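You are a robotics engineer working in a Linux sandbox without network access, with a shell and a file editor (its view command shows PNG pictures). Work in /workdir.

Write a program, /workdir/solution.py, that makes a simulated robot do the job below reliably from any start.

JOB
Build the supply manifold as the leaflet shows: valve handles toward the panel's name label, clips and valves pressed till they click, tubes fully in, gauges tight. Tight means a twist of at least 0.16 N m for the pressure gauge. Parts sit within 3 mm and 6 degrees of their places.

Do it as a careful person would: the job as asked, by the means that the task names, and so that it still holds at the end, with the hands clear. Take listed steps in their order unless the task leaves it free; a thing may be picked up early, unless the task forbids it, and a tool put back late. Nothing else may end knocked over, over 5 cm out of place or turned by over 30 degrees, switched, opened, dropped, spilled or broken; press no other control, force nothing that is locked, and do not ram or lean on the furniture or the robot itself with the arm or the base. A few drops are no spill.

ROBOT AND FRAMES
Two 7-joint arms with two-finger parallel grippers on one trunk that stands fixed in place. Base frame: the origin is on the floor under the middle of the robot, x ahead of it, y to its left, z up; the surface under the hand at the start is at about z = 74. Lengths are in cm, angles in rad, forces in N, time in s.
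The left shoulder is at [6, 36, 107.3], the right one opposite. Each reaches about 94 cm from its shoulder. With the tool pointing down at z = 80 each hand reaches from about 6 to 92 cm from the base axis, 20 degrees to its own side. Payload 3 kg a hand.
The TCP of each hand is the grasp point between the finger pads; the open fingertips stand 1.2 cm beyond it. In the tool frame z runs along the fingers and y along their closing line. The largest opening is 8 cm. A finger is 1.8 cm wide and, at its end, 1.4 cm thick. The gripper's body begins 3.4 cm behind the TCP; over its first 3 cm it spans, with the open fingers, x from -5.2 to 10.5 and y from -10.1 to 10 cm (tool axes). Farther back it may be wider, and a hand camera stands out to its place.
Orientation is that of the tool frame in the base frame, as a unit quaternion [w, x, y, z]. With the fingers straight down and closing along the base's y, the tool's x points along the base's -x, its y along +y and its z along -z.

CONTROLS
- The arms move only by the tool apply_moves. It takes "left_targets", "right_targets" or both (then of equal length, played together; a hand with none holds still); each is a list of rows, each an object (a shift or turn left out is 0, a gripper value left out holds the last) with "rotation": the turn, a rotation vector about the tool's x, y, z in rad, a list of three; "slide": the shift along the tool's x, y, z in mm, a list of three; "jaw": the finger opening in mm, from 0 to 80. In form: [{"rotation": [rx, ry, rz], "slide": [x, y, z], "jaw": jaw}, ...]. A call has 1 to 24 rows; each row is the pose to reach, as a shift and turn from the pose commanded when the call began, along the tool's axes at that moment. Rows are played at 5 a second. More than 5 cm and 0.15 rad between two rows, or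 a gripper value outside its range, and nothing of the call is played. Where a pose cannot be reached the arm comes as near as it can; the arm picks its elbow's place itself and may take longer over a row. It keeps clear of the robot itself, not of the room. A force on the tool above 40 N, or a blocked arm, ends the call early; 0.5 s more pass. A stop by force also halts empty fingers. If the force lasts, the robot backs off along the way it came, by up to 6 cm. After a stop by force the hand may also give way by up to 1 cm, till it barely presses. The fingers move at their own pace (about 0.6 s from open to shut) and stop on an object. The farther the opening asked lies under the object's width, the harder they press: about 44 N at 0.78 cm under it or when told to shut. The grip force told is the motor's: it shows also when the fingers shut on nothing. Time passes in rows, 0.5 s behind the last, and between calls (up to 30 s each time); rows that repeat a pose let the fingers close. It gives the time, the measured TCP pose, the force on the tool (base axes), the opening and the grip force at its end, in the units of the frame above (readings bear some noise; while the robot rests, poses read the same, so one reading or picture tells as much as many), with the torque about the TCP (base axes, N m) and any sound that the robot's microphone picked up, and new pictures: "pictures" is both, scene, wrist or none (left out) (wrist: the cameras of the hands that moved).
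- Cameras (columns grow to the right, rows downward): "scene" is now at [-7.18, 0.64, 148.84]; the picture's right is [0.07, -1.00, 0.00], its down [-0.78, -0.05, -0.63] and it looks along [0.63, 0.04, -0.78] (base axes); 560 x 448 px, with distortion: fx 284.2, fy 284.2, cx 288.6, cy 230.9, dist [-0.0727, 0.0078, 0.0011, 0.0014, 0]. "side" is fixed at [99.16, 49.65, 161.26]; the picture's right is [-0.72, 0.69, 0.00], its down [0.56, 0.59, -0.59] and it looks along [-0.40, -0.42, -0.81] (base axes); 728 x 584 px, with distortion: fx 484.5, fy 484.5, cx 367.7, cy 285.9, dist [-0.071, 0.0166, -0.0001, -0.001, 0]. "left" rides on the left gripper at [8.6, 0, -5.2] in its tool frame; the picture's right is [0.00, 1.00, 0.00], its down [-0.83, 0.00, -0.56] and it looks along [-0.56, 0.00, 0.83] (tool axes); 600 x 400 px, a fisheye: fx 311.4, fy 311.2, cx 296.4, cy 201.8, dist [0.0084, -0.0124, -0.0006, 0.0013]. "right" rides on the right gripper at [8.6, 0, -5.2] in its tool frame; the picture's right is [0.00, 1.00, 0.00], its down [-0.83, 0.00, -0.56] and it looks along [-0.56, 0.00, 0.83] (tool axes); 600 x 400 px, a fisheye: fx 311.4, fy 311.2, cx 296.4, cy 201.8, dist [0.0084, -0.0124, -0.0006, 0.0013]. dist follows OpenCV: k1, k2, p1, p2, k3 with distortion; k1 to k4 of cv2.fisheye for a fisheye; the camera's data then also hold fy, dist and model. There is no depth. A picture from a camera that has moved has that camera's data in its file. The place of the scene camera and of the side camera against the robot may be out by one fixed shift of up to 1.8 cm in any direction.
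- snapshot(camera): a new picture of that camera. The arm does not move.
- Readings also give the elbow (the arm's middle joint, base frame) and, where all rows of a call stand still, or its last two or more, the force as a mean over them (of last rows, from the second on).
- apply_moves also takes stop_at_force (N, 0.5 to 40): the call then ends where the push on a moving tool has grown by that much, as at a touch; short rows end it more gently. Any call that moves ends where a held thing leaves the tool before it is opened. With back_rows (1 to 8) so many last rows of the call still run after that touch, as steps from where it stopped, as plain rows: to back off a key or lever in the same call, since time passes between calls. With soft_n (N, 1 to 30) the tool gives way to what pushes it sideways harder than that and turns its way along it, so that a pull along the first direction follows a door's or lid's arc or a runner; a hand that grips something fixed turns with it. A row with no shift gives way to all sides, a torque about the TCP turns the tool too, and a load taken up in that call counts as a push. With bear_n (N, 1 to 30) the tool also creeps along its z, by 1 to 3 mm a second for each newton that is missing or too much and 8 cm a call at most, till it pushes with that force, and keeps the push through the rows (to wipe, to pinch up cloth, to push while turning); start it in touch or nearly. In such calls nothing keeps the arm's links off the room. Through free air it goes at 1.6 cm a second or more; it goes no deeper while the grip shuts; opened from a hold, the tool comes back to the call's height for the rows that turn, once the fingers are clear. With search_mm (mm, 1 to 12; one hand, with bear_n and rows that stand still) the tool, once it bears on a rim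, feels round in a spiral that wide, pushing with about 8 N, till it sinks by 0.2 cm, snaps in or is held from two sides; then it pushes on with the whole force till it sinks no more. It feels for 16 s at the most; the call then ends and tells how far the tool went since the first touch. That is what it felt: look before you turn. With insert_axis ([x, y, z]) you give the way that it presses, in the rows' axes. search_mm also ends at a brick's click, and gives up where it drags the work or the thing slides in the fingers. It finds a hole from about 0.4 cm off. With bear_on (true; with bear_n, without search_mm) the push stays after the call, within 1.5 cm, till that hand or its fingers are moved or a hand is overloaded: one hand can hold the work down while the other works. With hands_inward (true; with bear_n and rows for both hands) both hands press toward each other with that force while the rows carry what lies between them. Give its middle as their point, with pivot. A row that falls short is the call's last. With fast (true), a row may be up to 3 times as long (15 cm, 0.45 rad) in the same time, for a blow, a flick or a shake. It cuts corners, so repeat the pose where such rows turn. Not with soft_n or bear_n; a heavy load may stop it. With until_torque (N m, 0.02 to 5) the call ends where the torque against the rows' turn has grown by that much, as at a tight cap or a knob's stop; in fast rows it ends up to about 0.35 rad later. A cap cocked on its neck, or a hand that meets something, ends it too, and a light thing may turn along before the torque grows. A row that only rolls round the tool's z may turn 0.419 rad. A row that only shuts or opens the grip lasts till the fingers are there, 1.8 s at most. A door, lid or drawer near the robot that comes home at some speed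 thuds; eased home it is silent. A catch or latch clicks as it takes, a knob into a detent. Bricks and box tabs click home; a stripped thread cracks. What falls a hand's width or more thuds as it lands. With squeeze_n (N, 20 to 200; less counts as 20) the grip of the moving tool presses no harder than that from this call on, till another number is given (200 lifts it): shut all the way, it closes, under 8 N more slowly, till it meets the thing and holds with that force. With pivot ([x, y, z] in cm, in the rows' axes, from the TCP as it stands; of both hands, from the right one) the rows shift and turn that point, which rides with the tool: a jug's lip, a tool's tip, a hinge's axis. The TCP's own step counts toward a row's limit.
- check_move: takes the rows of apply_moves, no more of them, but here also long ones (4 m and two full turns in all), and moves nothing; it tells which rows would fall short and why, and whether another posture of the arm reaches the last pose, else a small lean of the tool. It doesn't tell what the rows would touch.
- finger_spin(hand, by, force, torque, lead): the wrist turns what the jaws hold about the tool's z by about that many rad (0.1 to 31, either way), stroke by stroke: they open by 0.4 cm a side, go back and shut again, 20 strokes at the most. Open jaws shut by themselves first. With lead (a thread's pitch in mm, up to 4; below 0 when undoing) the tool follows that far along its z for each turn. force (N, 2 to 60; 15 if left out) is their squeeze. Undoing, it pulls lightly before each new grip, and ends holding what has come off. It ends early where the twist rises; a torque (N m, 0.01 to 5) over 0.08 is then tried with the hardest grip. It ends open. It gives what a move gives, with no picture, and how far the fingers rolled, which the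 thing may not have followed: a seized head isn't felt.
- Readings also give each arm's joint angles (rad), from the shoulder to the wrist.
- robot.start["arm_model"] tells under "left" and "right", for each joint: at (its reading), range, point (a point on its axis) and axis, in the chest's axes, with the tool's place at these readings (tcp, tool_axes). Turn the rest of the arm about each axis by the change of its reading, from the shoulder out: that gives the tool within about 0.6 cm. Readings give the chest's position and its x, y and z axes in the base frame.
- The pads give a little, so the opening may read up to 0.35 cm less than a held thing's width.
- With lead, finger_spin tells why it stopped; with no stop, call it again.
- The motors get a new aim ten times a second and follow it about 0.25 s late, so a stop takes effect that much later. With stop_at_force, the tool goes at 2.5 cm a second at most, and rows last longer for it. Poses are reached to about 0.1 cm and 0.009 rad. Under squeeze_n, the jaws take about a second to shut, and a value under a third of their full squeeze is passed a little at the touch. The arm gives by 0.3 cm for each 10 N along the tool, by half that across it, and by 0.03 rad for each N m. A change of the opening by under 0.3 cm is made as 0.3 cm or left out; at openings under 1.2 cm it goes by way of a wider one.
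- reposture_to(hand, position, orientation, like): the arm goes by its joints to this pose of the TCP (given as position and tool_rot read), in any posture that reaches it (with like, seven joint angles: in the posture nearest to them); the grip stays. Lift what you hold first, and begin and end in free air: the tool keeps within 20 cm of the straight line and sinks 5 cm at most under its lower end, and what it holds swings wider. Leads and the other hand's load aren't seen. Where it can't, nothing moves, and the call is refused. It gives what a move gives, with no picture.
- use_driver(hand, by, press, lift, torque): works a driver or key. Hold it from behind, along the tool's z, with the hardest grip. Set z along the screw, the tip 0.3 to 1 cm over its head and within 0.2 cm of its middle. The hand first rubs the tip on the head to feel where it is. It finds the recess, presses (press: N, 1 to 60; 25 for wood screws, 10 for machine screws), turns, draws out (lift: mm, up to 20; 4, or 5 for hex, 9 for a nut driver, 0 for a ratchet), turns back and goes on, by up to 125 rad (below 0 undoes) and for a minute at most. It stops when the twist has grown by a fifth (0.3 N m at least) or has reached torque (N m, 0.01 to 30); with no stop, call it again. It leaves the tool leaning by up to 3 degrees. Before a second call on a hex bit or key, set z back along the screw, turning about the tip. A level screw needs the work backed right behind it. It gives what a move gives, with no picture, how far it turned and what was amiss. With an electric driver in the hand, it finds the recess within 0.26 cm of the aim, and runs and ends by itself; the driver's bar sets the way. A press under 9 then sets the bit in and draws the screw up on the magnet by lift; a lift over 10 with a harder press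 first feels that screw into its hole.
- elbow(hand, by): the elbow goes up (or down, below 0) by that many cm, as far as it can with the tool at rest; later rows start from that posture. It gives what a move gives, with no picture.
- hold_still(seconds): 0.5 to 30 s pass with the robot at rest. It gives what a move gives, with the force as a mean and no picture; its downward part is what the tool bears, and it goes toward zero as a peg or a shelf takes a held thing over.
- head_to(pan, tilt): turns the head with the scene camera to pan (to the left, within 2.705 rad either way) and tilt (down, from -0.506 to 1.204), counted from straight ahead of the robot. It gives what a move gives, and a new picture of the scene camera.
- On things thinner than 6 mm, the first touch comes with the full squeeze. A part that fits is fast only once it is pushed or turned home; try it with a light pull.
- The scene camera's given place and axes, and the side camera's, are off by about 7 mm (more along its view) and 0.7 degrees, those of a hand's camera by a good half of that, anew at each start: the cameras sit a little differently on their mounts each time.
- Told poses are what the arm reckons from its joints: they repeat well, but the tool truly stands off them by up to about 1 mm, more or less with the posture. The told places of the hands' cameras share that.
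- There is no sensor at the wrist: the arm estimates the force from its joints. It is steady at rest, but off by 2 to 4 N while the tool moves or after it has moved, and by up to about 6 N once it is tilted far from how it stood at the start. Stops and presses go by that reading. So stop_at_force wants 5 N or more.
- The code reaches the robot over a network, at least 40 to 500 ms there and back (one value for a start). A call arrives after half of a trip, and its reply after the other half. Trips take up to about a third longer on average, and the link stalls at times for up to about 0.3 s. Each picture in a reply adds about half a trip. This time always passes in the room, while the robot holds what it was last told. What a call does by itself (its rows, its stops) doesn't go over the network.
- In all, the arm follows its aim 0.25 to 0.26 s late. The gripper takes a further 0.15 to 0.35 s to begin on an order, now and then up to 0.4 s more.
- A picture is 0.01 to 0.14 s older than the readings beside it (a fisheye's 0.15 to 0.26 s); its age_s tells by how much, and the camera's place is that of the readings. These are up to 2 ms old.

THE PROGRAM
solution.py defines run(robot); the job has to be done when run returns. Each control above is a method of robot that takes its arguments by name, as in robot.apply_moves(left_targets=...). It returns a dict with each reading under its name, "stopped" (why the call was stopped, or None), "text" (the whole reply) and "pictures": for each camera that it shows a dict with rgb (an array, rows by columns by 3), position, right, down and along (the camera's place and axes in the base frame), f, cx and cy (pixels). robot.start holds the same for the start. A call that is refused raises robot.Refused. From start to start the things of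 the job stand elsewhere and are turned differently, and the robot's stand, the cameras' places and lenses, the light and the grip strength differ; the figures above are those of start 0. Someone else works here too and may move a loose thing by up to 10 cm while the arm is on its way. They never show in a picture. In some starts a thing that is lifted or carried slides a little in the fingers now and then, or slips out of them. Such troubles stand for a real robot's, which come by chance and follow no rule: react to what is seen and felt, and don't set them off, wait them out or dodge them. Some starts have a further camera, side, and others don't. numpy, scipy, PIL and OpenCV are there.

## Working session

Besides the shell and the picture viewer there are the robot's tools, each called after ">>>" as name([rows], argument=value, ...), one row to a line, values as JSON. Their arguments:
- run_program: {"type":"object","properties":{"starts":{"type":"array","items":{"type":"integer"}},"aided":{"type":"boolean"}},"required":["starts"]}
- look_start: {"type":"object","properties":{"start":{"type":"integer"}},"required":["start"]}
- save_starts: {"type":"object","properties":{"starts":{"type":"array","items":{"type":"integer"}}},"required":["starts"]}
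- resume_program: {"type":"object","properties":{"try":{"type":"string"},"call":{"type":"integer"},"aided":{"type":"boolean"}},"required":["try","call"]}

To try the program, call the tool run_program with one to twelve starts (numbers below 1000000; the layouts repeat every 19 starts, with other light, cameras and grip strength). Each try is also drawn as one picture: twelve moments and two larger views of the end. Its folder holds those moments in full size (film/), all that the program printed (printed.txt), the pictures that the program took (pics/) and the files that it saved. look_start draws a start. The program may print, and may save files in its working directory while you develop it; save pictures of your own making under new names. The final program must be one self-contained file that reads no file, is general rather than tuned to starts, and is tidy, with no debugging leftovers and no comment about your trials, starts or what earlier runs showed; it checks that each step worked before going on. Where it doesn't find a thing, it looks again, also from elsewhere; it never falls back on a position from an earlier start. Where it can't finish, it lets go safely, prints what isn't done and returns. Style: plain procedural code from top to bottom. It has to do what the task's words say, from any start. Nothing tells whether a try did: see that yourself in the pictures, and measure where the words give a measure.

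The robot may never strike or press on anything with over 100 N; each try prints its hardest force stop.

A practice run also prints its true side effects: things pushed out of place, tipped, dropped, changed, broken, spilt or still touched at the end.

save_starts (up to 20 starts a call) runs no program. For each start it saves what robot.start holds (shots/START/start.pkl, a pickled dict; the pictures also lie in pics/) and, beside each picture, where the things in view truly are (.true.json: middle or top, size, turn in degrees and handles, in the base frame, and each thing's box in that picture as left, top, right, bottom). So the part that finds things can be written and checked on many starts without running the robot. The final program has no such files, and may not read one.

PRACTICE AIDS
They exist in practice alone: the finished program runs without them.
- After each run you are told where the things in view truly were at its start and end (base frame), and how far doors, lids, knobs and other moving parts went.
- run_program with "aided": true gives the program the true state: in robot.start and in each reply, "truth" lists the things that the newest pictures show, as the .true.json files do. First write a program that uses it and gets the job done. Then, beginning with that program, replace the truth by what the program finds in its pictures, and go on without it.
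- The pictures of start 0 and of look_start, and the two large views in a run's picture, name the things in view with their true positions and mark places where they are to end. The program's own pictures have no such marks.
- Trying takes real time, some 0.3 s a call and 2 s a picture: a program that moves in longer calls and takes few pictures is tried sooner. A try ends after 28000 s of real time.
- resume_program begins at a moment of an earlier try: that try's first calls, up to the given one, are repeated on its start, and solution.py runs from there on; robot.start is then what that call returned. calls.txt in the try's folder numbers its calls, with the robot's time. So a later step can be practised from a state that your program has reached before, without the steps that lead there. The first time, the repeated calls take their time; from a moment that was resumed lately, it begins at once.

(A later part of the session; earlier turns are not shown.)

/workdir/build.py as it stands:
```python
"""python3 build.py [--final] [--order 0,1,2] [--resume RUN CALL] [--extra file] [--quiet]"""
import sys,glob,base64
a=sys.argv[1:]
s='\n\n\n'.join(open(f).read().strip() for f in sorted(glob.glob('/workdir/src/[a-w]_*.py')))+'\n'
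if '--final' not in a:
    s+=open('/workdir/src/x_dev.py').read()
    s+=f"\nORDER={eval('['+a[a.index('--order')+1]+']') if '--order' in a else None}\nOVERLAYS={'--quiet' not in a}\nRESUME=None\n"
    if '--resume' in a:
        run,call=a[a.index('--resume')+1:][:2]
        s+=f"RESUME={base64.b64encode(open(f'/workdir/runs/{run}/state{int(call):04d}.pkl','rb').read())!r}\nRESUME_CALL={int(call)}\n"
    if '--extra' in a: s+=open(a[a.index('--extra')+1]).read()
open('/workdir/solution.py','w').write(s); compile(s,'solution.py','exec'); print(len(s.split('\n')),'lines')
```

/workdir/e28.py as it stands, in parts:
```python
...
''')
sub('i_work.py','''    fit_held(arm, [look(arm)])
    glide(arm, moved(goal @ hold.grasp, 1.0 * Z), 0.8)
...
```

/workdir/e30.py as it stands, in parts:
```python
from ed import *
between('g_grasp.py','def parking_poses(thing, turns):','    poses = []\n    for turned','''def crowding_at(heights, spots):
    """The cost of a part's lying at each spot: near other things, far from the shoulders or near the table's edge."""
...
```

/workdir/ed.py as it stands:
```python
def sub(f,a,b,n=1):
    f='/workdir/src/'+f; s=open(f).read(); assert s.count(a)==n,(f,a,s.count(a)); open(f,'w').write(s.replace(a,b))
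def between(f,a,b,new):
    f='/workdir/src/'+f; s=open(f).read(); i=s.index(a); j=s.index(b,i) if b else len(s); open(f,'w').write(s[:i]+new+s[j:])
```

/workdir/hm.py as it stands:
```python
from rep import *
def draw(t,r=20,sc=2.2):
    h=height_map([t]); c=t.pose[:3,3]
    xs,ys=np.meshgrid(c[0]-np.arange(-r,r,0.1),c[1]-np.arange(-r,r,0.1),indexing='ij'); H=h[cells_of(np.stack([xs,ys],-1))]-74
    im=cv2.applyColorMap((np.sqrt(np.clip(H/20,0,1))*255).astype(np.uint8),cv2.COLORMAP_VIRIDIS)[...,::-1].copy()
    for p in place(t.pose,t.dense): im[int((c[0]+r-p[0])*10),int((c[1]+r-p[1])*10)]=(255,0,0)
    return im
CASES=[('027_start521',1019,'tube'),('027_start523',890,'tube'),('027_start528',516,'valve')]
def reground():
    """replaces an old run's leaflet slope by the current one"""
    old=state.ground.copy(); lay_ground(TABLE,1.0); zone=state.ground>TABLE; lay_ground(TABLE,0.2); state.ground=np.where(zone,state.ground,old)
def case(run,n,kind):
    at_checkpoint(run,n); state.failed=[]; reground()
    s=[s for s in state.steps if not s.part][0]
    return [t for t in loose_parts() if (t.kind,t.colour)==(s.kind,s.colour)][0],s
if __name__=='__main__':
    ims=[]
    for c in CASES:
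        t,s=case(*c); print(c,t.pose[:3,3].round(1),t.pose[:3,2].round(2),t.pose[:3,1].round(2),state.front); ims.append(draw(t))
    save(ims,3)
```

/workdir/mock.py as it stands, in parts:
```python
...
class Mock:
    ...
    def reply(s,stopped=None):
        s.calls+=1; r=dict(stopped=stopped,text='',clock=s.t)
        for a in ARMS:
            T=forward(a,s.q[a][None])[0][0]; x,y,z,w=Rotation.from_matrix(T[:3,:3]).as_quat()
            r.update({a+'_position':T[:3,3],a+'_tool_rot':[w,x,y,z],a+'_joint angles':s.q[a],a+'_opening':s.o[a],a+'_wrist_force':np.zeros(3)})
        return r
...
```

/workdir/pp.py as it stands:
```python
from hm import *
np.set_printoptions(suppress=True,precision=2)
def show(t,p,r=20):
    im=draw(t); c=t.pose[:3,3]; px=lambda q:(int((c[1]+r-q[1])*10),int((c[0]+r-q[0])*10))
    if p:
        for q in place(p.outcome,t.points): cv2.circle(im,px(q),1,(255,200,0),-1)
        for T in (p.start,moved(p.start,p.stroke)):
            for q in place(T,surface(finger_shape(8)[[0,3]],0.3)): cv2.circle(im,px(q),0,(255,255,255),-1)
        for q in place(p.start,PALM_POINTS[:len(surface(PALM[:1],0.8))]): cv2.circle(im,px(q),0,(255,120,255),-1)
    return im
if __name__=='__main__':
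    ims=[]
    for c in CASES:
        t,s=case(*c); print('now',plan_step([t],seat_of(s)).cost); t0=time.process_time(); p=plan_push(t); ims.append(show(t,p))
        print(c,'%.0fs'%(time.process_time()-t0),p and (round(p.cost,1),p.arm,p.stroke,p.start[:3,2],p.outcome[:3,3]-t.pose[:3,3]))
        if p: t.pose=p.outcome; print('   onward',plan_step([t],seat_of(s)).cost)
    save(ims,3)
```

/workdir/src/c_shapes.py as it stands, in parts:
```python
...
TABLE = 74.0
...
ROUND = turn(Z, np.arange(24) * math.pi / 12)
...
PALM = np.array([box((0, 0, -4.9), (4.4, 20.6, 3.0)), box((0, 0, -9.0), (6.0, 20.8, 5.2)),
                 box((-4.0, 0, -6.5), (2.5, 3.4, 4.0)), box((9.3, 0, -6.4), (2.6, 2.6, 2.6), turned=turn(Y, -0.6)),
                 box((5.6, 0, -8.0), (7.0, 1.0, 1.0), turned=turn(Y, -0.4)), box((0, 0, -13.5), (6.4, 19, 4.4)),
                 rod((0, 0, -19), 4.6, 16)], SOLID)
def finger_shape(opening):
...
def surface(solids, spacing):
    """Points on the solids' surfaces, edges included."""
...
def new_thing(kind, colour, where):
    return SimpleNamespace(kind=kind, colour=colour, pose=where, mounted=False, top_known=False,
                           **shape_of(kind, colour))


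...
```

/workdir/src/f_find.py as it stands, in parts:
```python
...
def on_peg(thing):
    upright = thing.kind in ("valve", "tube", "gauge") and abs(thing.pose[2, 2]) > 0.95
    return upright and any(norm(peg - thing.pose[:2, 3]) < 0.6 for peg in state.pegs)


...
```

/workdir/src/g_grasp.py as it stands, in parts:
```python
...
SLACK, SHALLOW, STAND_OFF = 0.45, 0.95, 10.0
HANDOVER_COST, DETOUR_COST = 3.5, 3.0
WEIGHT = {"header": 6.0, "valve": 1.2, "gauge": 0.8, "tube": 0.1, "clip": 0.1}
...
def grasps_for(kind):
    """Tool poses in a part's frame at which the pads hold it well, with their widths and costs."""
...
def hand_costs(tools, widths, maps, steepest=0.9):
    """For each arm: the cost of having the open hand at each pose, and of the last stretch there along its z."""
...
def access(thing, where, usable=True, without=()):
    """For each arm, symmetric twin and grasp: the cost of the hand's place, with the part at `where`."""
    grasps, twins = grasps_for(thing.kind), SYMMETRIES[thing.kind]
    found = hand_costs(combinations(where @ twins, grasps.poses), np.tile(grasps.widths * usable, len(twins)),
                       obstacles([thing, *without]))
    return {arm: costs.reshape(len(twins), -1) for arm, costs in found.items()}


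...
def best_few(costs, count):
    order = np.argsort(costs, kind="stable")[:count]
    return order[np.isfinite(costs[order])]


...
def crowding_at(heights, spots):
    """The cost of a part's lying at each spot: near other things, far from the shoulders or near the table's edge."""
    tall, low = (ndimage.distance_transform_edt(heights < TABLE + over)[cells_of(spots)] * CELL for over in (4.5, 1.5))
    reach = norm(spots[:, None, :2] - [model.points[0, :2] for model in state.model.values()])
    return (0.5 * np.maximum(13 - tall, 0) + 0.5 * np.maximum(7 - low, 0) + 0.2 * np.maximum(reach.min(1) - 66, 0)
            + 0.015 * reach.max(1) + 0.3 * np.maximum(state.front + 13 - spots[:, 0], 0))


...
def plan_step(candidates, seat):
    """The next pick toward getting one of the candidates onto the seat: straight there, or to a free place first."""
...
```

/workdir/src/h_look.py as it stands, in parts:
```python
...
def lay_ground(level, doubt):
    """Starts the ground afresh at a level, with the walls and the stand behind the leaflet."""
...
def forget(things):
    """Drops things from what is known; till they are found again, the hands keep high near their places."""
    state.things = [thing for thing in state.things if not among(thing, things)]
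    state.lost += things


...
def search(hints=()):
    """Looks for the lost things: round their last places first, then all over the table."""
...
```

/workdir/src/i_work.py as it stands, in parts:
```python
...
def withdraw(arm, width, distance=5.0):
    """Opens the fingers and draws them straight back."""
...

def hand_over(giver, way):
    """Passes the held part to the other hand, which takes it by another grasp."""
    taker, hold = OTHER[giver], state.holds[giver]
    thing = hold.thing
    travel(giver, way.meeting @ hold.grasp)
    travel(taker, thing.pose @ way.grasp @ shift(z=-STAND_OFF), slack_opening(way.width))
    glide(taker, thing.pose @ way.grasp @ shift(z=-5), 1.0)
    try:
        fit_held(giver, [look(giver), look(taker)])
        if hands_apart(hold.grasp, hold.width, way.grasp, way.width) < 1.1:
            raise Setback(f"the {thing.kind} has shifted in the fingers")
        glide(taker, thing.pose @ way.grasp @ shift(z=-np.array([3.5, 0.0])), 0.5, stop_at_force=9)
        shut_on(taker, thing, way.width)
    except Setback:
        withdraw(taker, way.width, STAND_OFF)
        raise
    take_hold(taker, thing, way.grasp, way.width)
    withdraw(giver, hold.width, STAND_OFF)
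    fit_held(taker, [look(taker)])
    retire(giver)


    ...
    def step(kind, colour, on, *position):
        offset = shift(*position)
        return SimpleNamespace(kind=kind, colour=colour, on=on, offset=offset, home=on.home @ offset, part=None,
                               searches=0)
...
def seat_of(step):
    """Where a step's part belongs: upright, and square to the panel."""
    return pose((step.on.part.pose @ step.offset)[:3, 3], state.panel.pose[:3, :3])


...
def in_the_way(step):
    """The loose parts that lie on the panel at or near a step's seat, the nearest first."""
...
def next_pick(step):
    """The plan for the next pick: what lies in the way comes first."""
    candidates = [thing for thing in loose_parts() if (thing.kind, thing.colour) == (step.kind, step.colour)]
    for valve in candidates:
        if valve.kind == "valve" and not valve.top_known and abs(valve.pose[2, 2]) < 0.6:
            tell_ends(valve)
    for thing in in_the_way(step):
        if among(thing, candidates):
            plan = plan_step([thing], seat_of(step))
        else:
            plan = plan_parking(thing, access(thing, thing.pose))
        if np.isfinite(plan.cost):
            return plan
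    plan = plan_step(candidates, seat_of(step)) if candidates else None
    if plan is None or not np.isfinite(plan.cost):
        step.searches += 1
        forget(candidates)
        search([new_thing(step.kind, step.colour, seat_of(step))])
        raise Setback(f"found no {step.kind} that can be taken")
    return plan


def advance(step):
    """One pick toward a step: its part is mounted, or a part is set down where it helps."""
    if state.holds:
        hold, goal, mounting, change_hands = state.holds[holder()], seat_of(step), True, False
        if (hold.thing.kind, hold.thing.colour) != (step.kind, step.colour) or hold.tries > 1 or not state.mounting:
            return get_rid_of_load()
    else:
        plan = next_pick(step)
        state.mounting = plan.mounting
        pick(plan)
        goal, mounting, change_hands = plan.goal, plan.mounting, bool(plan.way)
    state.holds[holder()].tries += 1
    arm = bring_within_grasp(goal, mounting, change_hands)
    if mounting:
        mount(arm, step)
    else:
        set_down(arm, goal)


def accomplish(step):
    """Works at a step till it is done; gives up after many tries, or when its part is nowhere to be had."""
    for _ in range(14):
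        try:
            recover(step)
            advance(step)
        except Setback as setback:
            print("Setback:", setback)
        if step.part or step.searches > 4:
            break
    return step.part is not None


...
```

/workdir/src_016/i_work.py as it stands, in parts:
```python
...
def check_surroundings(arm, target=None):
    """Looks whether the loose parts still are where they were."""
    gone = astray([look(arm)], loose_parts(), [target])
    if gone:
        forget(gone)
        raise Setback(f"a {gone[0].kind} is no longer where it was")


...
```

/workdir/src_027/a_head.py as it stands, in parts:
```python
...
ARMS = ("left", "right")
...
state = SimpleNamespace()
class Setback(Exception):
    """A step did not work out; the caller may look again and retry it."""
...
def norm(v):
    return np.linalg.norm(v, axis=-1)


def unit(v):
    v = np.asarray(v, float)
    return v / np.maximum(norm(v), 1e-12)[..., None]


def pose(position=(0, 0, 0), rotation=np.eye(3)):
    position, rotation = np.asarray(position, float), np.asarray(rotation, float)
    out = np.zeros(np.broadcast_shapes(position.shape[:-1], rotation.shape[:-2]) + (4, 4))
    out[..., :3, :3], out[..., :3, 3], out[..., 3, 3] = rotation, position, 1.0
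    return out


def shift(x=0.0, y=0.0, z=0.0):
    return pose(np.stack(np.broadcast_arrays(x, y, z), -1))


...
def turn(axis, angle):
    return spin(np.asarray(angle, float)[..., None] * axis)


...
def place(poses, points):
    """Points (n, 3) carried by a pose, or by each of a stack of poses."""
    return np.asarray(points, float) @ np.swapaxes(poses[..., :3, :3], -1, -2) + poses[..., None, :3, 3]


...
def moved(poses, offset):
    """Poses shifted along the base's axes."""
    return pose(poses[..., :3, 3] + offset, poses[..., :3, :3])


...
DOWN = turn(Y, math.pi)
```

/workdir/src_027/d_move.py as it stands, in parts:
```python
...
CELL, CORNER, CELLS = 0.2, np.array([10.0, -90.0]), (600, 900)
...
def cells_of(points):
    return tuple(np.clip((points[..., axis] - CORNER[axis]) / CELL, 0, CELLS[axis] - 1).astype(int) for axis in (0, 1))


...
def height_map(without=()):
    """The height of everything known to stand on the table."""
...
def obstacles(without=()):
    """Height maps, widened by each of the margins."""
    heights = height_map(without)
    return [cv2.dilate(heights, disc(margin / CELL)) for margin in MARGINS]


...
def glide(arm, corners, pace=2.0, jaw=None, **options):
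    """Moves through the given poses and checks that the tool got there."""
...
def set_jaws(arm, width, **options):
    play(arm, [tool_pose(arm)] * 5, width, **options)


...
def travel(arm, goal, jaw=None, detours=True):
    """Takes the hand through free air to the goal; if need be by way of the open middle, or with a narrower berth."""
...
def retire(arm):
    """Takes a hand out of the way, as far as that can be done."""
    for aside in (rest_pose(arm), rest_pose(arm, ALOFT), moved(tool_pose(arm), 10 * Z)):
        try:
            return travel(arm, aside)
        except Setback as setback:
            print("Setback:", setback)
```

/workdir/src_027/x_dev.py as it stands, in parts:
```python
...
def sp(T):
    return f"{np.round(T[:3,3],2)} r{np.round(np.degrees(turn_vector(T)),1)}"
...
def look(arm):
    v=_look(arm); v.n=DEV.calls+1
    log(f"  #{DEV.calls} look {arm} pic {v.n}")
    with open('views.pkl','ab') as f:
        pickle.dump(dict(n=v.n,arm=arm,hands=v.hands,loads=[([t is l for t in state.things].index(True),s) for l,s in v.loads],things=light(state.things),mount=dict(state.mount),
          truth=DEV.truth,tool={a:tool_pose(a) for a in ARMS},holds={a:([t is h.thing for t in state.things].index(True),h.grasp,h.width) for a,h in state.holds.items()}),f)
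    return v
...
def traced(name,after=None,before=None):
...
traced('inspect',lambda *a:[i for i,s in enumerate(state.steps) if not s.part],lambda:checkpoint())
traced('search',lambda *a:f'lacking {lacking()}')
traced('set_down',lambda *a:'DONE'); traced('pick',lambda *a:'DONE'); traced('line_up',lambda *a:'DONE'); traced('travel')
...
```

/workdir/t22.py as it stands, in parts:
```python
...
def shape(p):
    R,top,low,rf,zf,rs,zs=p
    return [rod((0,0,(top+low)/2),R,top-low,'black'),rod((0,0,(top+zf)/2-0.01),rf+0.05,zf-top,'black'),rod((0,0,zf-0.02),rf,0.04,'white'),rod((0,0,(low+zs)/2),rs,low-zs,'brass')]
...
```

```bash
cd /workdir && export OMP_NUM_THREADS=1 OPENBLAS_NUM_THREADS=1; cat > src/g_push.py <<'EOF'


# ---------------------------------------------------------------- pushing a part out of a tight spot

TIP_RADIUS, STROKE = 1.0, 0.25 * np.arange(1, 49)


def foresee_pushes(thing, free, tips):
    """A lying part's shift and turn at each moment of each of a fingertip's strokes; nan once it is wedged.

    `free` maps the distance from what stands round about.
    """
    centre, slopes = thing.pose[:2, 3], np.stack(np.gradient(free), -1)
    rim = np.unique(np.round((place(thing.pose, thing.points)[:, :2] - centre) / 0.3), axis=0) * 0.3
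    free, spread = free - min(free[cells_of(centre + rim)].min(), 0), (rim ** 2).sum(1).mean()
    moves, wedged, found = np.zeros((tips.shape[1], 3)), False, []
    for tip in tips:
        for by_finger in (True, False) * 3:
            cos, sin = np.cos(moves[:, 2:]), np.sin(moves[:, 2:])
            levers = np.stack([cos * rim[:, 0] - sin * rim[:, 1], sin * rim[:, 0] + cos * rim[:, 1]], -1)
            points = centre + moves[:, None, :2] + levers
            away = points - tip[:, None, :2]
            depths = TIP_RADIUS - norm(away) if by_finger else -free[cells_of(points)]
            deepest = np.arange(len(moves)), depths.argmax(1)
            normal = unit(away[deepest] if by_finger else slopes[cells_of(points[deepest])])
            twist = levers[deepest][:, 0] * normal[:, 1] - levers[deepest][:, 1] * normal[:, 0]
            share = np.maximum(depths[deepest], 0) / (1 + twist ** 2 / spread)
            moves += share[:, None] * np.column_stack([normal, twist / spread])
        wedged = wedged | (norm(away).min(1) < TIP_RADIUS - 0.25)
        found.append(np.where(wedged[:, None], np.nan, moves))
    return np.array(found)


def strokes_for(thing, chance):
    """Straight strokes of a fingertip that would take a lying part to more open ground, the best first."""
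    heights, centre, body = height_map([thing]), thing.pose[:3, 3], place(thing.pose, thing.points)
    floor = max(body[:, 2].min(), TABLE)
    blocked = heights > floor + 0.6
    free = CELL * (ndimage.distance_transform_edt(~blocked) - ndimage.distance_transform_edt(blocked))
    spots = centre + chance.uniform(-1, 1, (3000, 3)) * (thing.size + 2) * (X + Y) - 0.4 * (centre[2] - floor) * Z
    spots = spots[(np.abs(cdist(spots[:, :2], body[:, :2]).min(1) - 1.6) < 0.25) & (free[cells_of(spots)] > 1)][:60]
    starts, ways = np.repeat(spots, 2 * len(ROUND), 0), turn(Z, np.arange(48 * len(spots)) * math.pi / 24)[:, :3, 0]
    ahead = ((centre - starts) * ways).sum(1) > 0
    tips = starts[ahead] + STROKE[:, None, None] * ways[ahead]
    moves = foresee_pushes(thing, free, tips)
    usable = np.isfinite(moves[..., 0]) & (np.minimum.accumulate(free[cells_of(tips)]) > 1)
    moments, strokes = np.nonzero(usable & (STROKE % 2 == 0)[:, None])
    starts, ends, moves = starts[ahead][strokes], tips[moments, strokes], np.pad(moves[moments, strokes], ((1, 0), (0, 0)))
    poses = moved(turn(Z, moves[:, 2]) @ moved(thing.pose, -centre), centre + moves * (X + Y))
    hemmed = np.maximum(2.5 - free[cells_of(place(poses, thing.points[::4]))], 0).mean(1)
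    costs = crowding_at(heights, poses[:, :3, 3]) + 3 * hemmed
    costs = costs[1:] - costs[0] + 0.05 * STROKE[moments] + 1.5 * np.maximum(unit(starts - ends)[:, 0], 0)
    return [SimpleNamespace(cost=costs[index], start=starts[index], end=ends[index], outcome=poses[index + 1])
            for index in best_few(np.where(costs < -0.5, costs, np.inf), 400)]


def fingertip_poses(chance, count=1200):
    """Poses of the open hand, leaning this way and that, with its lower fingertip right on the origin."""
    turns = (turn(Z, chance.uniform(0, 2 * math.pi, count)) @ turn(Y, chance.normal(0, 0.25, count))
             @ turn(X, chance.normal(0, 0.2, count)) @ DOWN)
    tools = turns @ shift(y=4.73 * np.sign(turns[:, 2, 1]), z=-1.2)
    return moved(tools, -place(tools, surface(finger_shape(8), 2))[..., 2].min(1)[:, None] * Z)


def plan_push(thing):
    """The best of the strokes that a hand has room for, with the arm and its pose at the start; None if there is none."""
    chance = np.random.default_rng(int(state.reply["clock"]))
    hands, with_part, without_part, plans = fingertip_poses(chance), obstacles(), obstacles([thing]), []

    @functools.lru_cache(None)
    def costs_at(*start):
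        return hand_costs(moved(hands, start), np.full(len(hands), 8.0), with_part)

    for plan in strokes_for(thing, chance):
        if len(plans) > 9 or any(norm(plan.outcome[:3, 3] - other.outcome[:3, 3]) < 1 for other in plans):
            continue
        totals = np.array([costs_at(*plan.start)[arm] for arm in ARMS])
        for spot in np.linspace(plan.end, plan.start, 6, endpoint=False):
            found = hand_costs(moved(hands, spot), 8.0 * np.isfinite(totals).any(0), without_part)
            totals = totals + [found[arm] for arm in ARMS]
        if np.isfinite(totals).any():
            arm, index = np.unravel_index(totals.argmin(), totals.shape)
            onward = min((costs + grasps_for(thing.kind).costs).min() for costs in access(thing, plan.outcome).values())
            plan.arm, plan.hand, plan.cost = ARMS[arm], hands[index], plan.cost + totals.min() / 20 + min(onward, 15) / 3
            plans.append(plan)
    return min(plans, key=lambda plan: plan.cost, default=None)
EOF
python3 - <<'EOF'
s=open('/workdir/pp.py').read()
s=s.replace("(p.start,moved(p.start,p.stroke))","(moved(p.hand,p.start),moved(p.hand,p.end))").replace("place(p.start,PALM","place(moved(p.hand,p.start),PALM").replace("p.stroke,p.start[:3,2]","p.end-p.start,p.hand[:3,2]").replace("t,s=case(*c);","t,s=case(*c); state.reply['clock']=1;")
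open('/workdir/pp.py','w').write(s)
EOF
python3 pp.py
```

```text
now inf
('027_start521', 1019, 'tube') 5s (-7.2, 'left', array([-0., 12.,  0.]), array([ 0.21,  0.02, -0.98]), array([-3.  ,  6.12,  0.  ]))
   onward 4.8548177528059515
now inf
('027_start523', 890, 'tube') 5s (-5.5, 'right', array([ 6.09, -7.93,  0.  ]), array([-0.11,  0.34, -0.94]), array([ 3.34, -7.56,  0.  ]))
   onward 5.920597793880759
now inf
('027_start528', 516, 'valve') 5s (4.0, 'right', array([-1.31,  9.91,  0.  ]), array([ 0.05,  0.1 , -0.99]), array([-0.29,  9.06,  0.  ]))
   onward inf
```

View /workdir/v/a.png

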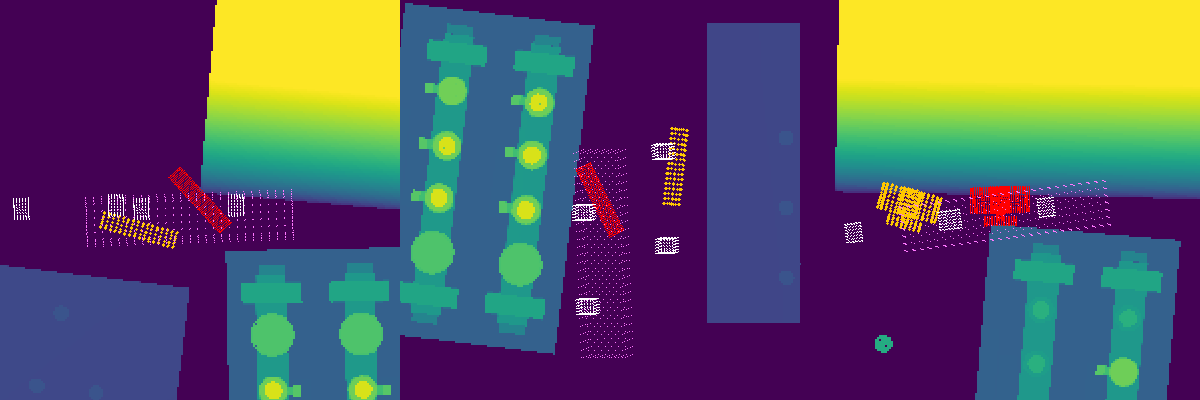

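```bash
cd /workdir && export OMP_NUM_THREADS=1 OPENBLAS_NUM_THREADS=1; cat > e31.py <<'EOF'
from ed import *
sub('g_push.py','free, spread = free - min(free[cells_of(centre + rim)].min(), 0), (rim ** 2).sum(1).mean()','overhang, spread = np.minimum(free[cells_of(centre + rim)], 0), (rim ** 2).sum(1).mean()')
sub('g_push.py','if by_finger else -free[cells_of(points)]','if by_finger else overhang - free[cells_of(points)]')
sub('i_work.py','''def hand_over(giver, way):''','''def push_clear(thing):
    """Pushes a part to more open ground with a fingertip, to be looked for there; tells whether a way was found."""
    plan = plan_push(thing)
    if plan is None:
        return False
    arm, start = plan.arm, moved(plan.hand, plan.start)
    retire(arm)
    set_jaws(arm, 8)
    travel(arm, start @ shift(z=-4))
    check_surroundings([look(arm)], thing)
    try:
        glide(arm, start, 0.5, stop_at_force=9)
        glide(arm, moved(plan.hand, plan.end), 0.25, stop_at_force=9)
        thing.pose = plan.outcome
    finally:
        forget([thing])
        withdraw(arm, 8)
    return True


def hand_over(giver, way):''')
between('i_work.py','    plan = plan_step(candidates, seat_of(step)) if candidates else None','def advance(step):','''    plan = plan_step(candidates, seat_of(step)) if candidates else SimpleNamespace(cost=np.inf)
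    if plan.cost > AWKWARD:
        step.searches += 1
        if any(push_clear(thing) for thing in in_the_way(step) + candidates if not on_peg(thing)):
            raise Setback(f"a part had to be pushed clear before the {step.kind} could be taken")
    if not np.isfinite(plan.cost):
        forget(candidates)
        search([new_thing(step.kind, step.colour, seat_of(step))])
        raise Setback(f"found no {step.kind} that can be taken")
    return plan


''')
sub('i_work.py','for _ in range(14):','for _ in range(18):')
sub('i_work.py','step.searches > 4','step.searches > 6')
sub('g_grasp.py','HANDOVER_COST, DETOUR_COST = 3.5, 3.0','HANDOVER_COST, DETOUR_COST, AWKWARD = 3.5, 3.0, 20.0')
sub('x_dev.py',"traced('search',","traced('plan_push',lambda b,p,t:f'{t.kind} at {sp(t.pose)} '+str(p and (round(float(p.cost),1),p.arm,np.round(p.start,1),np.round(p.end,1),np.round(p.hand[:3,2],2),sp(p.outcome)))); traced('push_clear',lambda b,r,t:r)\ntraced('search',")
EOF
python3 e31.py
cat > x3.py <<'EOF'

def dev_job():
    old=state.ground.copy(); lay_ground(TABLE,1.0); zone=state.ground>TABLE; lay_ground(TABLE,0.2); state.ground=np.where(zone,state.ground,old)
    accomplish([s for s in state.steps if not s.part][0])
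EOF
python3 build.py --resume 027_start528 516 --extra x3.py --quiet; ls runs | tail -5; sed -n '514,519p' runs/027_start528/calls.txt | cut -c1-150
```

```text
2775 lines
027_start527
027_start528
027_start529
027_start530
027_start531
514 1109.7 s snapshot
515 1113.2 s apply_moves
516 1113.3 s snapshot
517 1116.3 s apply_moves
518 1116.3 s snapshot
519 1118.8 s apply_moves
```

```bash
cd /workdir && sed -i 's/^def dev_job():/def dev_job():\n    command("hold_still",seconds=0.5)/' x3.py && python3 build.py --resume 027_start528 516 --extra x3.py --quiet
```

```text
2776 lines
```

>>> resume_program(try="027_start528", call=516, aided=true)

```text
start 528: the program ran to its end; ended at 1396 s after 161 calls; force stops 1, the hardest at 40 N; side effects: none; picture: runs/028_start528/film.png
truly, at the start (base frame, cm): manifold panel middle [51.2, -13.2, 77.4], turned 175.0 degrees; red ended header middle [53.3, 36.9, 77.5], turned -9.0 degrees; red tube middle [40.8, 26.0, 78.6], turned -99.0 degrees; red tube middle [47.7, 24.9, 78.6], turned -99.0 degrees; red tube middle [54.7, 23.7, 78.6], turned -99.0 degrees; blue ended header middle [52.6, -48.4, 77.5], turned 1.0 degrees; blue tube middle [41.9, -35.7, 78.6], turned -89.0 degrees; blue tube middle [48.9, -35.6, 78.6], turned -89.0 degrees; blue tube middle [55.9, -35.5, 78.6], turned -89.0 degrees; red handled valve middle [39.6, 32.5, 76.3], turned -55.0 degrees; red handled valve middle [37.4, 21.5, 76.1], turned -160.0 degrees; red handled valve middle [67.7, 25.5, 75.4], turned 176.0 degrees; pressure gauge middle [63.4, 19.0, 77.0], turned 12.0 degrees; bracket clip middle [45.7, 19.5, 75.5], turned -145.0 degrees; bracket clip middle [60.9, 28.3, 75.5], turned 1.0 degrees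; blue handled valve middle [36.8, -41.6, 75.4], turned -4.0 degrees
truly, at the end (base frame, cm): manifold panel middle [51.2, -13.2, 77.4], turned 175.0 degrees; red ended header middle [50.6, -18.2, 79.4], turned 175.0 degrees; red tube middle [40.8, 26.0, 78.6], turned -100.0 degrees; red tube middle [47.7, 24.9, 78.6], turned -99.0 degrees; red tube middle [44.5, 7.0, 77.8], turned -173.0 degrees; blue ended header middle [51.5, -9.4, 79.4], turned 175.0 degrees; blue tube middle [41.9, -35.7, 78.6], turned -89.0 degrees; blue tube middle [48.9, -35.6, 78.6], turned -89.0 degrees; blue tube middle [55.9, -35.5, 78.6], turned -89.0 degrees; red handled valve middle [48.3, -17.4, 83.4], turned 175.0 degrees; red handled valve middle [59.1, -18.3, 83.3], turned 174.0 degrees; red handled valve middle [53.7, -17.9, 83.3], turned 174.0 degrees; pressure gauge middle [42.7, -17.5, 82.3], turned 12.0 degrees; bracket clip middle [39.3, -8.4, 80.4], turned 175.0 degrees; bracket clip middle [38.6, -17.1, 80.4], turned 175.0 degrees; blue handled valve middle [36.8, -41.6, 75.4], turned 5.0 degrees
Setback: a part had to be pushed clear before the valve could be taken
Setback: the valve does not click, so it has to be turned over
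Setback: the left hand did not get to its aim (stopped in row 3 (left hand): the force on the tool changed by as much as was asked; the commanded pose now lies on the row's line, as far along as the tool got)
Not mounted: red tube, red tube, red tube, blue valve, blue valve, blue valve, blue tube, blue tube, blue tube
clock 1396.2 cpu 33 MB 238
```

```bash
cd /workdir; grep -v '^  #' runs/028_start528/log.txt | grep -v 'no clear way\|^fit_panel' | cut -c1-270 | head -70
```

```text
== checkpoint 517
plan_step: 1.6s cost inf
plan_push: valve at [70.84 -6.13 75.24] r[-78.6 -50.5 -49.4] (-0.6, 'right', array([ 70.2, -10.5,  74.7]), array([68.6,  1.4, 74.7]), array([ 0.03,  0.11, -0.99]), '[70.25  5.07 75.24] r[-85.7 -41.6 -59.7]')
astray: t0.25/5 v0.80/101 | [ 0.03 -0.    0.14] r[-0.5  1.4  0.1]
push_clear: True
!! next_pick: a part had to be pushed clear before the valve could be taken
!! advance: a part had to be pushed clear before the valve could be taken
astray: t0.80/10 t0.87/24 t0.84/7 t0.86/148 t0.96/45 t0.93/21 v0.57/8 v0.54/6 v0.62/3 | [0.02 0.04 0.  ] r[ 0. -0.  0.] [-0.    0.02  0.  ] r[ 0.  0. -0.] [0.04 0.03 0.  ] r[ 0. -0.  0.] [ 0.01 -0.01 -0.01] r[ 0.1 -0.2 -0. ] [ 0.02 -0.09  0.01] r[-0.1  0.1  0. ] [ 0.01 
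astray: v0.70/257 | [-0.01  0.    0.04] r[-0.6 -0.7 -0.1]
search: lacking {}
== checkpoint 539
astray: t0.00/0 v0.78/110 | [ 0.04 -0.01 -0.02] r[-0.8  4.  -0.4]
handle_offset: -0.028 views [542]  T[err [-0.06  0.02 -0.07] dyaw -2 tilt 90/90 z 75.2]
astray: t0.62/20 v0.76/219 | [-0.06  0.01 -0.03] r[ 0.  -4.1  0.3]
handle_offset: -0.042 views [542, 545]  T[err [-0.11  0.03 -0.14] dyaw -1 tilt 90/90 z 75.2]
plan_step: 4.7s cost 9.9 tube at [56.55  5.53 77.76] r[ -0.3  -0.2 174.6] left w1.58 grasp [-0.  -0.   3.4] r[-173.9  -46.6   -0. ] lean 0 way None mounting False goal [44.5   7.   77.75] r[-0.   0.  39.6]
astray: t0.82/43 t0.86/33 t0.92/28 v0.63/64 | [ 0.02  0.03 -0.01] r[-0.   0.2  0. ]
astray: t0.87/67 t0.91/18 v0.86/46 | [-0.05  0.01  0.  ] r[-0. -0. -0.]
fit_held: tube sup 0.98 moved in tool [-0.04  0.02 -0.01] r[ 0.5  0.  -0. ] now [56.5   5.57 81.76] r[ -0.4   0.3 174.7] T[err [0.06 0.1  0.04] dyaw 3 tilt 0/0 z 81.8]
leave_edge: 26 from edge, went [0. 0. 0.]
pick: DONE
fit_held: tube sup 0.97 moved in tool [-0.02 -0.01  0.02] r[ 0.1 -0.2 -0. ] now [44.55  7.02 81.79] r[ 0.1 -0.  39.7] T[err [0.03 0.05 0.01] dyaw -147 tilt 0/0 z 81.8]
astray: t0.84/68 | [-0.05  0.03  0.  ] r[-0.  0.  0.]
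set_down: DONE
== checkpoint 561
plan_step: 3.1s cost 9.1 valve at [69.    5.03 75.29] r[-58.5 -84.6 -84.2] left w5.92 grasp [ 0.68  0.18 -0.  ] r[ 75.7 -58.1 -58.1] lean 6 way ('[-0.13 -0.08  3.06] r[-161.1  -43.2  -43.2]', 1.3) mounting True goal [ 58.97 -18.93  83.29] r[ -0.   -0.  175.1]
astray: v0.76/99 | [ 0.05 -0.02  0.03] r[0.4 2.3 0. ]
astray: v0.67/149 | [-0.01 -0.07 -0.01] r[ 0.1 -5.6  0. ]
fit_held: valve sup 0.81 moved in tool [-0.05 -0.01 -0.05] r[0.5 3.3 0.1] now [69.06  4.98 79.34] r[-58.  -84.3 -84.3] T[err [ 0.06 -0.02  0.08] dyaw 0 tilt 90/90 z 79.2]
leave_edge: 38 from edge, went [0. 0. 0.]
pick: DONE
handover left [57.68 -3.53 92.18] r[59.3 -6.1 62.3] take [-0.13 -0.08  3.06] r[-161.1  -43.2  -43.2] 2.599042266535692 1.2927122
fit_held: valve sup 0.82 moved in tool [-0.03 -0.02  0.01] r[-0.6  0.4 -0.8] now [57.59 -3.53 92.13] r[60.  -5.5 62.8] T[err [-0.06 -0.04  0.14] dyaw 1 tilt 57/57 z 91.8]
fit_held: valve sup 0.68 moved in tool [ 0.16  0.04 -0.19] r[-0.5 -0.4 -0.2] now [57.82 -3.61 92.25] r[59.3 -6.  62.6] T[err [ 0.03  0.06 -0.19] dyaw 0 tilt 56/57 z 91.8]
hand_over: DONE
astray: h0.66/62 | [0.02 0.15 0.04] r[ 0.5 -0.  -0.5]
fit_held: valve sup 0.85 moved in tool [-0.08 -0.02  0.09] r[ 0.4 -3.3  0.2] now [ 59.18 -18.93  88.  ] r[ -4.8  -1.6 175.2] T[err [ 0.01 -0.08 -0.01] dyaw -2 tilt 3/3 z 88.0]
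astray: h0.64/51 | [ 0.07 -0.05 -0.  ] r[ 0.1 -0.  -0. ]
fit_held: valve sup 0.86 moved in tool [-0.01  0.01 -0.01] r[0.2 1.1 0.2] now [ 58.9  -19.01  85.66] r[  1.5   0.9 174.9] T[err [ 0.08 -0.04 -0.01] dyaw -1 tilt 1/0 z 85.6]
astray: h0.58/53 | [ 0.    0.02 -0.  ] r[ 0.2 -0.  -0. ]
fit_held: valve sup 0.88 moved in tool [-0.03 -0.01 -0.01] r[-0.8 -1.7 -0.5] now [ 59.21 -18.93  85.6 ] r[ -1.7  -2.3 174.8] T[err [-0.05 -0.01 -0.06] dyaw -1 tilt 2/1 z 85.6]
astray: h0.74/50 | [-0.   -0.01  0.  ] r[-0.   0.   0.1]
fit_held: valve sup 0.84 moved in tool [ 0.07  0.   -0.03] r[1.5 3.7 0.9] now [ 58.94 -19.21  85.76] r[  3.2   4.9 174.9] T[err [ 0.15 -0.1   0.07] dyaw -1 tilt 4/1 z 85.7]
astray: h0.62/56 | [ 0.    0.02 -0.01] r[ 0.6 -0.  -0.2]
fit_held: valve sup 0.84 moved in tool [-0.05 -0.02  0.02] r[-0.9 -2.7 -0.6] now [ 59.18 -18.97  85.56] r[ -2.5  -3.4 175. ] T[err [ 0.09 -0.09  0.06] dyaw -2 tilt 3/3 z 85.6]
line_up: DONE
fit_held: valve sup 0.89 moved in tool [-0.07  0.03 -0.1 ] r[-0.6 -0.8 -0.3] now [ 59.19 -18.86  83.28] r[ -0.9  -1.4 175. ] DOUBT T[err [-0.31  0.02  0.17] dyaw 2 tilt 1/1 z 83.6]
sits_on_seat: True sup 0.71/69 off [-0.01 -0.19  0.07] r[-0.3 -0.7 -0.9] T[err [ 0.08  0.03 -0.18] dyaw 1 tilt 1/1 z 83.6] panel T[err [-0.03 -0.12  0.03] dyaw -0 tilt 0/0 z 77.4]
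!! mount: the valve does not click, so it has to be turned over
!! advance: the valve does not click, so it has to be turned over
== checkpoint 614
plan_step: 1.4s cost 5.9 valve at [ 59.11 -18.92  83.42] r[-179.4    9.3    1. ] left w2.60 grasp [ 0.  -0.  -2.2] r[  -0.   -0. -135.] lean 1 way ('[-0.   0.   2.2] r[-166.3  -68.9   -0. ]', 3.0) mounting True goal [ 59.09 -19.11  83.35] r[ -0.   0. 175.]
astray: t0.72/26 t0.79/29 t0.68/26 v0.68/25 v0.79/46 | [-0.17  0.02  0.05] r[-1.1  0.3 -0.5]
astray: t0.82/34 t0.86/36 t0.77/24 v0.76/22 v0.71/110 | [-0.01  0.03  0.15] r[-1.1 -1.2  0.2]
!! pick: the left hand did not get to its aim (stopped in row 3 (left hand): the force on the tool changed by as much as was asked; the commanded pose now lies on the row's line, as far along as the tool got)
!! advance: the left hand did not get to its aim (stopped in row 3 (left hand): the force on the tool changed by as much as was asked; the commanded pose now lies on the row's line, as far along as the tool got)
astray: t0.85/149 t0.75/182 t0.85/139 t0.94/117 t0.97/49 t0.97/43 v0.75/195 v0.60/138 v0.71/110 | [ 0.05 -0.16 -0.  ] r[-0.  -0.1 -0. ] [ 0.08 -0.14  0.  ] r[-0.  -0.2  0. ] [ 0.   -0.17 -0.01] r[-0.1 -0.   0. ] [ 0.09 -0.06 -0.01] r[ 0. -0. -0.] [0.09 0.03 0.  ] r[-0. 
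astray: v0.67/354 | [ 0. -0. -0.] r[ 0.  -0.1  0.2]
search: lacking {}
== checkpoint 644
plan_step: 1.1s cost 1.2 valve at [ 59.07 -19.05  83.88] r[  0.9   0.9 173.4] right w2.60 grasp [-0.   0.   2.2] r[-166.3  -68.9   -0. ] lean 1 way None mounting True goal [ 59.14 -19.1   83.38] r[  0.  -0. 175.]
astray: v0.79/40 | [-0.04 -0.02 -0.  ] r[-0.3  0.5 -1.1]
astray: v0.70/92 | [-0.04  0.01  0.09] r[ 0.6 -1.5  1.5]
fit_held: valve sup 0.74 moved in tool [0.02 0.02 0.03] r[ 0.8 -0.9 -0.6] now [ 59.02 -19.02  87.97] r[ -2.1   0.3 174.3] T[err [ 0.06 -0.05  0.03] dyaw 1 tilt 1/1 z 88.0]
leave_edge: 28 from edge, went [0. 0. 0.]
pick: DONE
astray: h0.81/76 | [-0.16 -0.2  -0.  ] r[-0.6  0.   0.7]
fit_held: valve sup 0.74 moved in tool [ 0. -0.  0.] r[0.  0.2 0.1] now [ 59.09 -19.14  88.21] r[ -0.   -0.1 174.9] T[err [ 0.1  -0.03 -0.01] dyaw 1 tilt 0/1 z 88.2]
astray: h0.74/58 | [ 0.   -0.01 -0.02] r[ 0.4 -0.   0.1]
fit_held: valve sup 0.71 moved in tool [ 0.   -0.01  0.  ] r[-0.   0.   0.3] now [ 59.05 -19.11  85.53] r[  0.1  -0.1 174.6] T[err [ 0.11  0.01 -0.03] dyaw 1 tilt 0/1 z 85.5]
```

```bash
cd /workdir && awk '/^line_up: DONE/{n++} n==1' runs/028_start528/log.txt | grep '^  #[0-9]* [0-9]' | sed -E 's/ q=\[[^]]*\] ap=[0-9]*//' | cut -c1-250 | head -24; grep -H -B1 'mount: the valve does not click' runs/02[127]_*/log.txt | grep sits_on | sed -E 's/.*(02._start...).*T(\[err.*z [0-9.]*\]|\?) panel.*/\1 \2/'
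```

```text
  #598 1279.5 apply r 9r [-13.4   0.1  20.4] 0.0 j-1 {'stop_at_force': 8} -> p=[59.26, -19.0, 87.09] F=[3.1, -1.2, 1.5] M=[0.26, 0.18, -0.13] o=2.55 g=37.2 | stopped in row 8 (right hand): the force on the tool changed by as much as was asked; the co
  #599 1280.5 apply r 2r [-2.4 -0.   2.7] 0.0 j-1  -> p=[59.29, -18.98, 87.09] F=[1.0, -1.9, 4.5] M=[0.23, 0.31, -0.11] o=2.55 g=36.8 | 
  #600 1281.4 apply r 2r [-2.1 -0.   2.9] 0.0 j-1  -> p=[59.39, -18.94, 86.86] F=[-2.1, 0.2, 5.8] M=[0.29, 0.15, -0.08] o=2.55 g=36.9 | 
  #601 1282.4 apply r 2r [-1.9  0.5  3.1] 0.0 j-1  -> p=[59.36, -18.92, 86.76] F=[-2.6, -3.2, 12.0] M=[0.18, 0.17, -0.22] o=2.55 g=36.5 | 
  #602 1283.3 apply r 2r [-1.6  0.   3.2] 0.0 j-1  -> p=[59.41, -18.9, 86.71] F=[-1.4, -1.4, 18.7] M=[0.22, 0.15, -0.22] o=2.55 g=36.8 | 
  #603 1284.3 apply r 2r [-1.8  0.2  3.1] 0.0 j-1  -> p=[59.46, -18.88, 86.43] F=[-3.3, -1.4, 22.3] M=[0.21, 0.05, -0.1] o=2.55 g=36.8 | 
  #604 1285.3 apply r 2r [-1.6  0.3  3.2] 0.0 j-1  -> p=[59.36, -18.91, 86.14] F=[-2.0, -2.3, 23.9] M=[0.15, 0.13, -0.15] o=2.55 g=37.2 | 
  #605 1286.2 apply r 2r [-1.7  0.1  3.2] 0.0 j-1  -> p=[59.38, -18.9, 86.09] F=[-2.9, -2.2, 30.9] M=[0.16, 0.12, -0.11] o=2.56 g=36.9 | 
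  #606 1287.2 apply r 2r [-0.2  0.2  1. ] 0.0 j-1  -> p=[59.37, -18.87, 86.05] F=[-3.3, -2.8, 33.2] M=[0.19, 0.17, -0.12] o=2.56 g=37.7 | 
  #607 1288.1 apply r 2r [ 6.6  0.1 -9.5] 0.0 j-1  -> p=[59.23, -18.92, 86.05] F=[4.0, 0.5, 4.3] M=[0.24, -0.04, -0.07] o=2.56 g=36.7 | 
  #608 1289.1 apply r 2r [ 0.2  0.1 -1.3] 0.0 j-1  -> p=[59.23, -18.91, 86.05] F=[3.1, -0.4, 4.6] M=[0.21, -0.05, -0.04] o=2.56 g=37.4 | 
  #609 1290.1 apply r 2r [ 0.3  0.  -1.3] 0.0 j-1  -> p=[59.22, -18.92, 86.05] F=[3.8, -0.4, 2.9] M=[0.25, -0.06, -0.06] o=2.56 g=37.2 | 
  #610 1291.8 apply r 2r [-0.1 -0.  -0.8] 0.0 j-1  -> p=[59.21, -18.92, 86.06] F=[1.8, 0.2, 2.8] M=[0.23, -0.02, -0.07] o=2.56 g=36.8 | 
  #612 1294.7 apply r 5r [0. 0. 0.] 0.0 j35.0  -> p=[59.19, -18.91, 86.13] F=[0.81, -0.71, -0.78] M=[0.08, 0.2, -0.03] o=3.55 g=0.0 | 
  #613 1296.6 apply r 7r [  0.   0. -50.] 0.0 j-1  -> p=[61.69, -17.78, 90.32] F=[-0.6, -2.7, -0.6] M=[0.31, 0.03, -0.14] o=3.55 g=0.1 | 
  #615 1302.0 apply r 11r [359.4 -60.7  -0.4] 0.72 j-1  -> p=[37.1, -35.88, 110.15] F=[1.4, -3.1, -0.2] M=[0.4, 0.31, -0.04] o=3.55 g=0.1 | 
  #616 1303.8 apply r 2r [ 1.  -1.2  1.5] 0.01 j-1  -> p=[37.0, -36.03, 109.97] F=[1.4, -2.4, -0.5] M=[0.29, 0.23, -0.19] o=3.55 g=0.1 | 
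  #617 1304.9 repos r  {'position': [37.0, -36.03, 109.97], 'orientation': [0.0, 0.0, 1.0, 0.0], 'like': [-0.0, -0.8, 0.0, 2.7, 0.0, 1.24, -0.0]} -> p=[37.0, -36.0, 110.0] F=[0.2, -1.0, 1.0] M=[0.06, 0.0, -0.15] o=3.55 g=0.1 | 
  #618 1309.0 apply l 17r [-221.2 -548.9  106. ] 0.89 j35.0  -> p=[59.2, -18.95, 99.6] F=[2.0, 0.1, -2.6] M=[0.14, 0.36, 0.18] o=3.5 g=0.0 | 
  #619 1310.5 repos l  {'position': [59.2, -18.95, 99.6], 'orientation': [-0.01, 0.43, 0.9, 0.0], 'like': [0.8, 0.82, 0.0, 1.02, 0.01, 1.32, -0.09]} -> p=[59.21, -18.97, 99.63] F=[1.2, 1.0, -2.3] M=[-0.15, 0.25, 0.24] o=3.5 g=0.0 | 
  #621 1312.1 apply l 4r [ 0.8  0.8 99.7] 0.02 j35.0  -> p=[59.04, -18.74, 89.58] F=[0.1, 1.0, -3.5] M=[-0.03, 0.12, 0.25] o=3.5 g=0.0 | 
  #623 1314.7 apply l 9r [ 0.3 -0.7 37.7] 0.03 j-1 {'stop_at_force': 9} -> p=[58.96, -18.79, 85.84] F=[0.3, 0.2, -2.4] M=[0.04, 0.27, 0.43] o=3.5 g=0.1 | 
  #624 1316.7 apply l 5r [0. 0. 0.] 0.0 j0.0  -> p=[58.96, -18.8, 85.85] F=[0.07, 0.08, -2.29] M=[-0.01, 0.22, 0.46] o=2.53 g=37.4 | 
  #625 1318.2 apply l 5r [0. 0. 0.] 0.0 j0.0  -> p=[58.96, -18.8, 85.85] F=[-0.04, -0.05, -2.22] M=[0.0, 0.23, 0.44] o=2.53 g=36.8 | 
021_start400 [err [-0.02 -0.12  0.06] dyaw -179 tilt 2/180 z 83.2]
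021_start408 [err [ 0.02 -0.    0.06] dyaw 179 tilt 2/180 z 83.2]
021_start414 [err [0.14 0.04 0.06] dyaw -178 tilt 1/180 z 83.2]
021_start414 ?
021_start416 ?
021_start417 [err [-0.02  0.02  0.03] dyaw -179 tilt 0/180 z 83.2]
022_start437 [err [0.01 0.08 0.18] dyaw -180 tilt 1/180 z 83.2]
022_start437 ?
022_start450 [err [-0.06 -0.02  0.17] dyaw 180 tilt 2/180 z 83.2]
022_start455 [err [-0.16 -0.04 -0.06] dyaw 178 tilt 0/180 z 83.2]
027_start522 [err [0.06 0.04 0.14] dyaw 179 tilt 1/180 z 83.2]
027_start527 [err [0.01 0.05 0.1 ] dyaw -179 tilt 0/180 z 83.2]
027_start530 [err [ 0.08 -0.02  0.04] dyaw -179 tilt 1/180 z 83.2]
027_start531 [err [-0.04 -0.04  0.08] dyaw 179 tilt 1/180 z 83.2]
```

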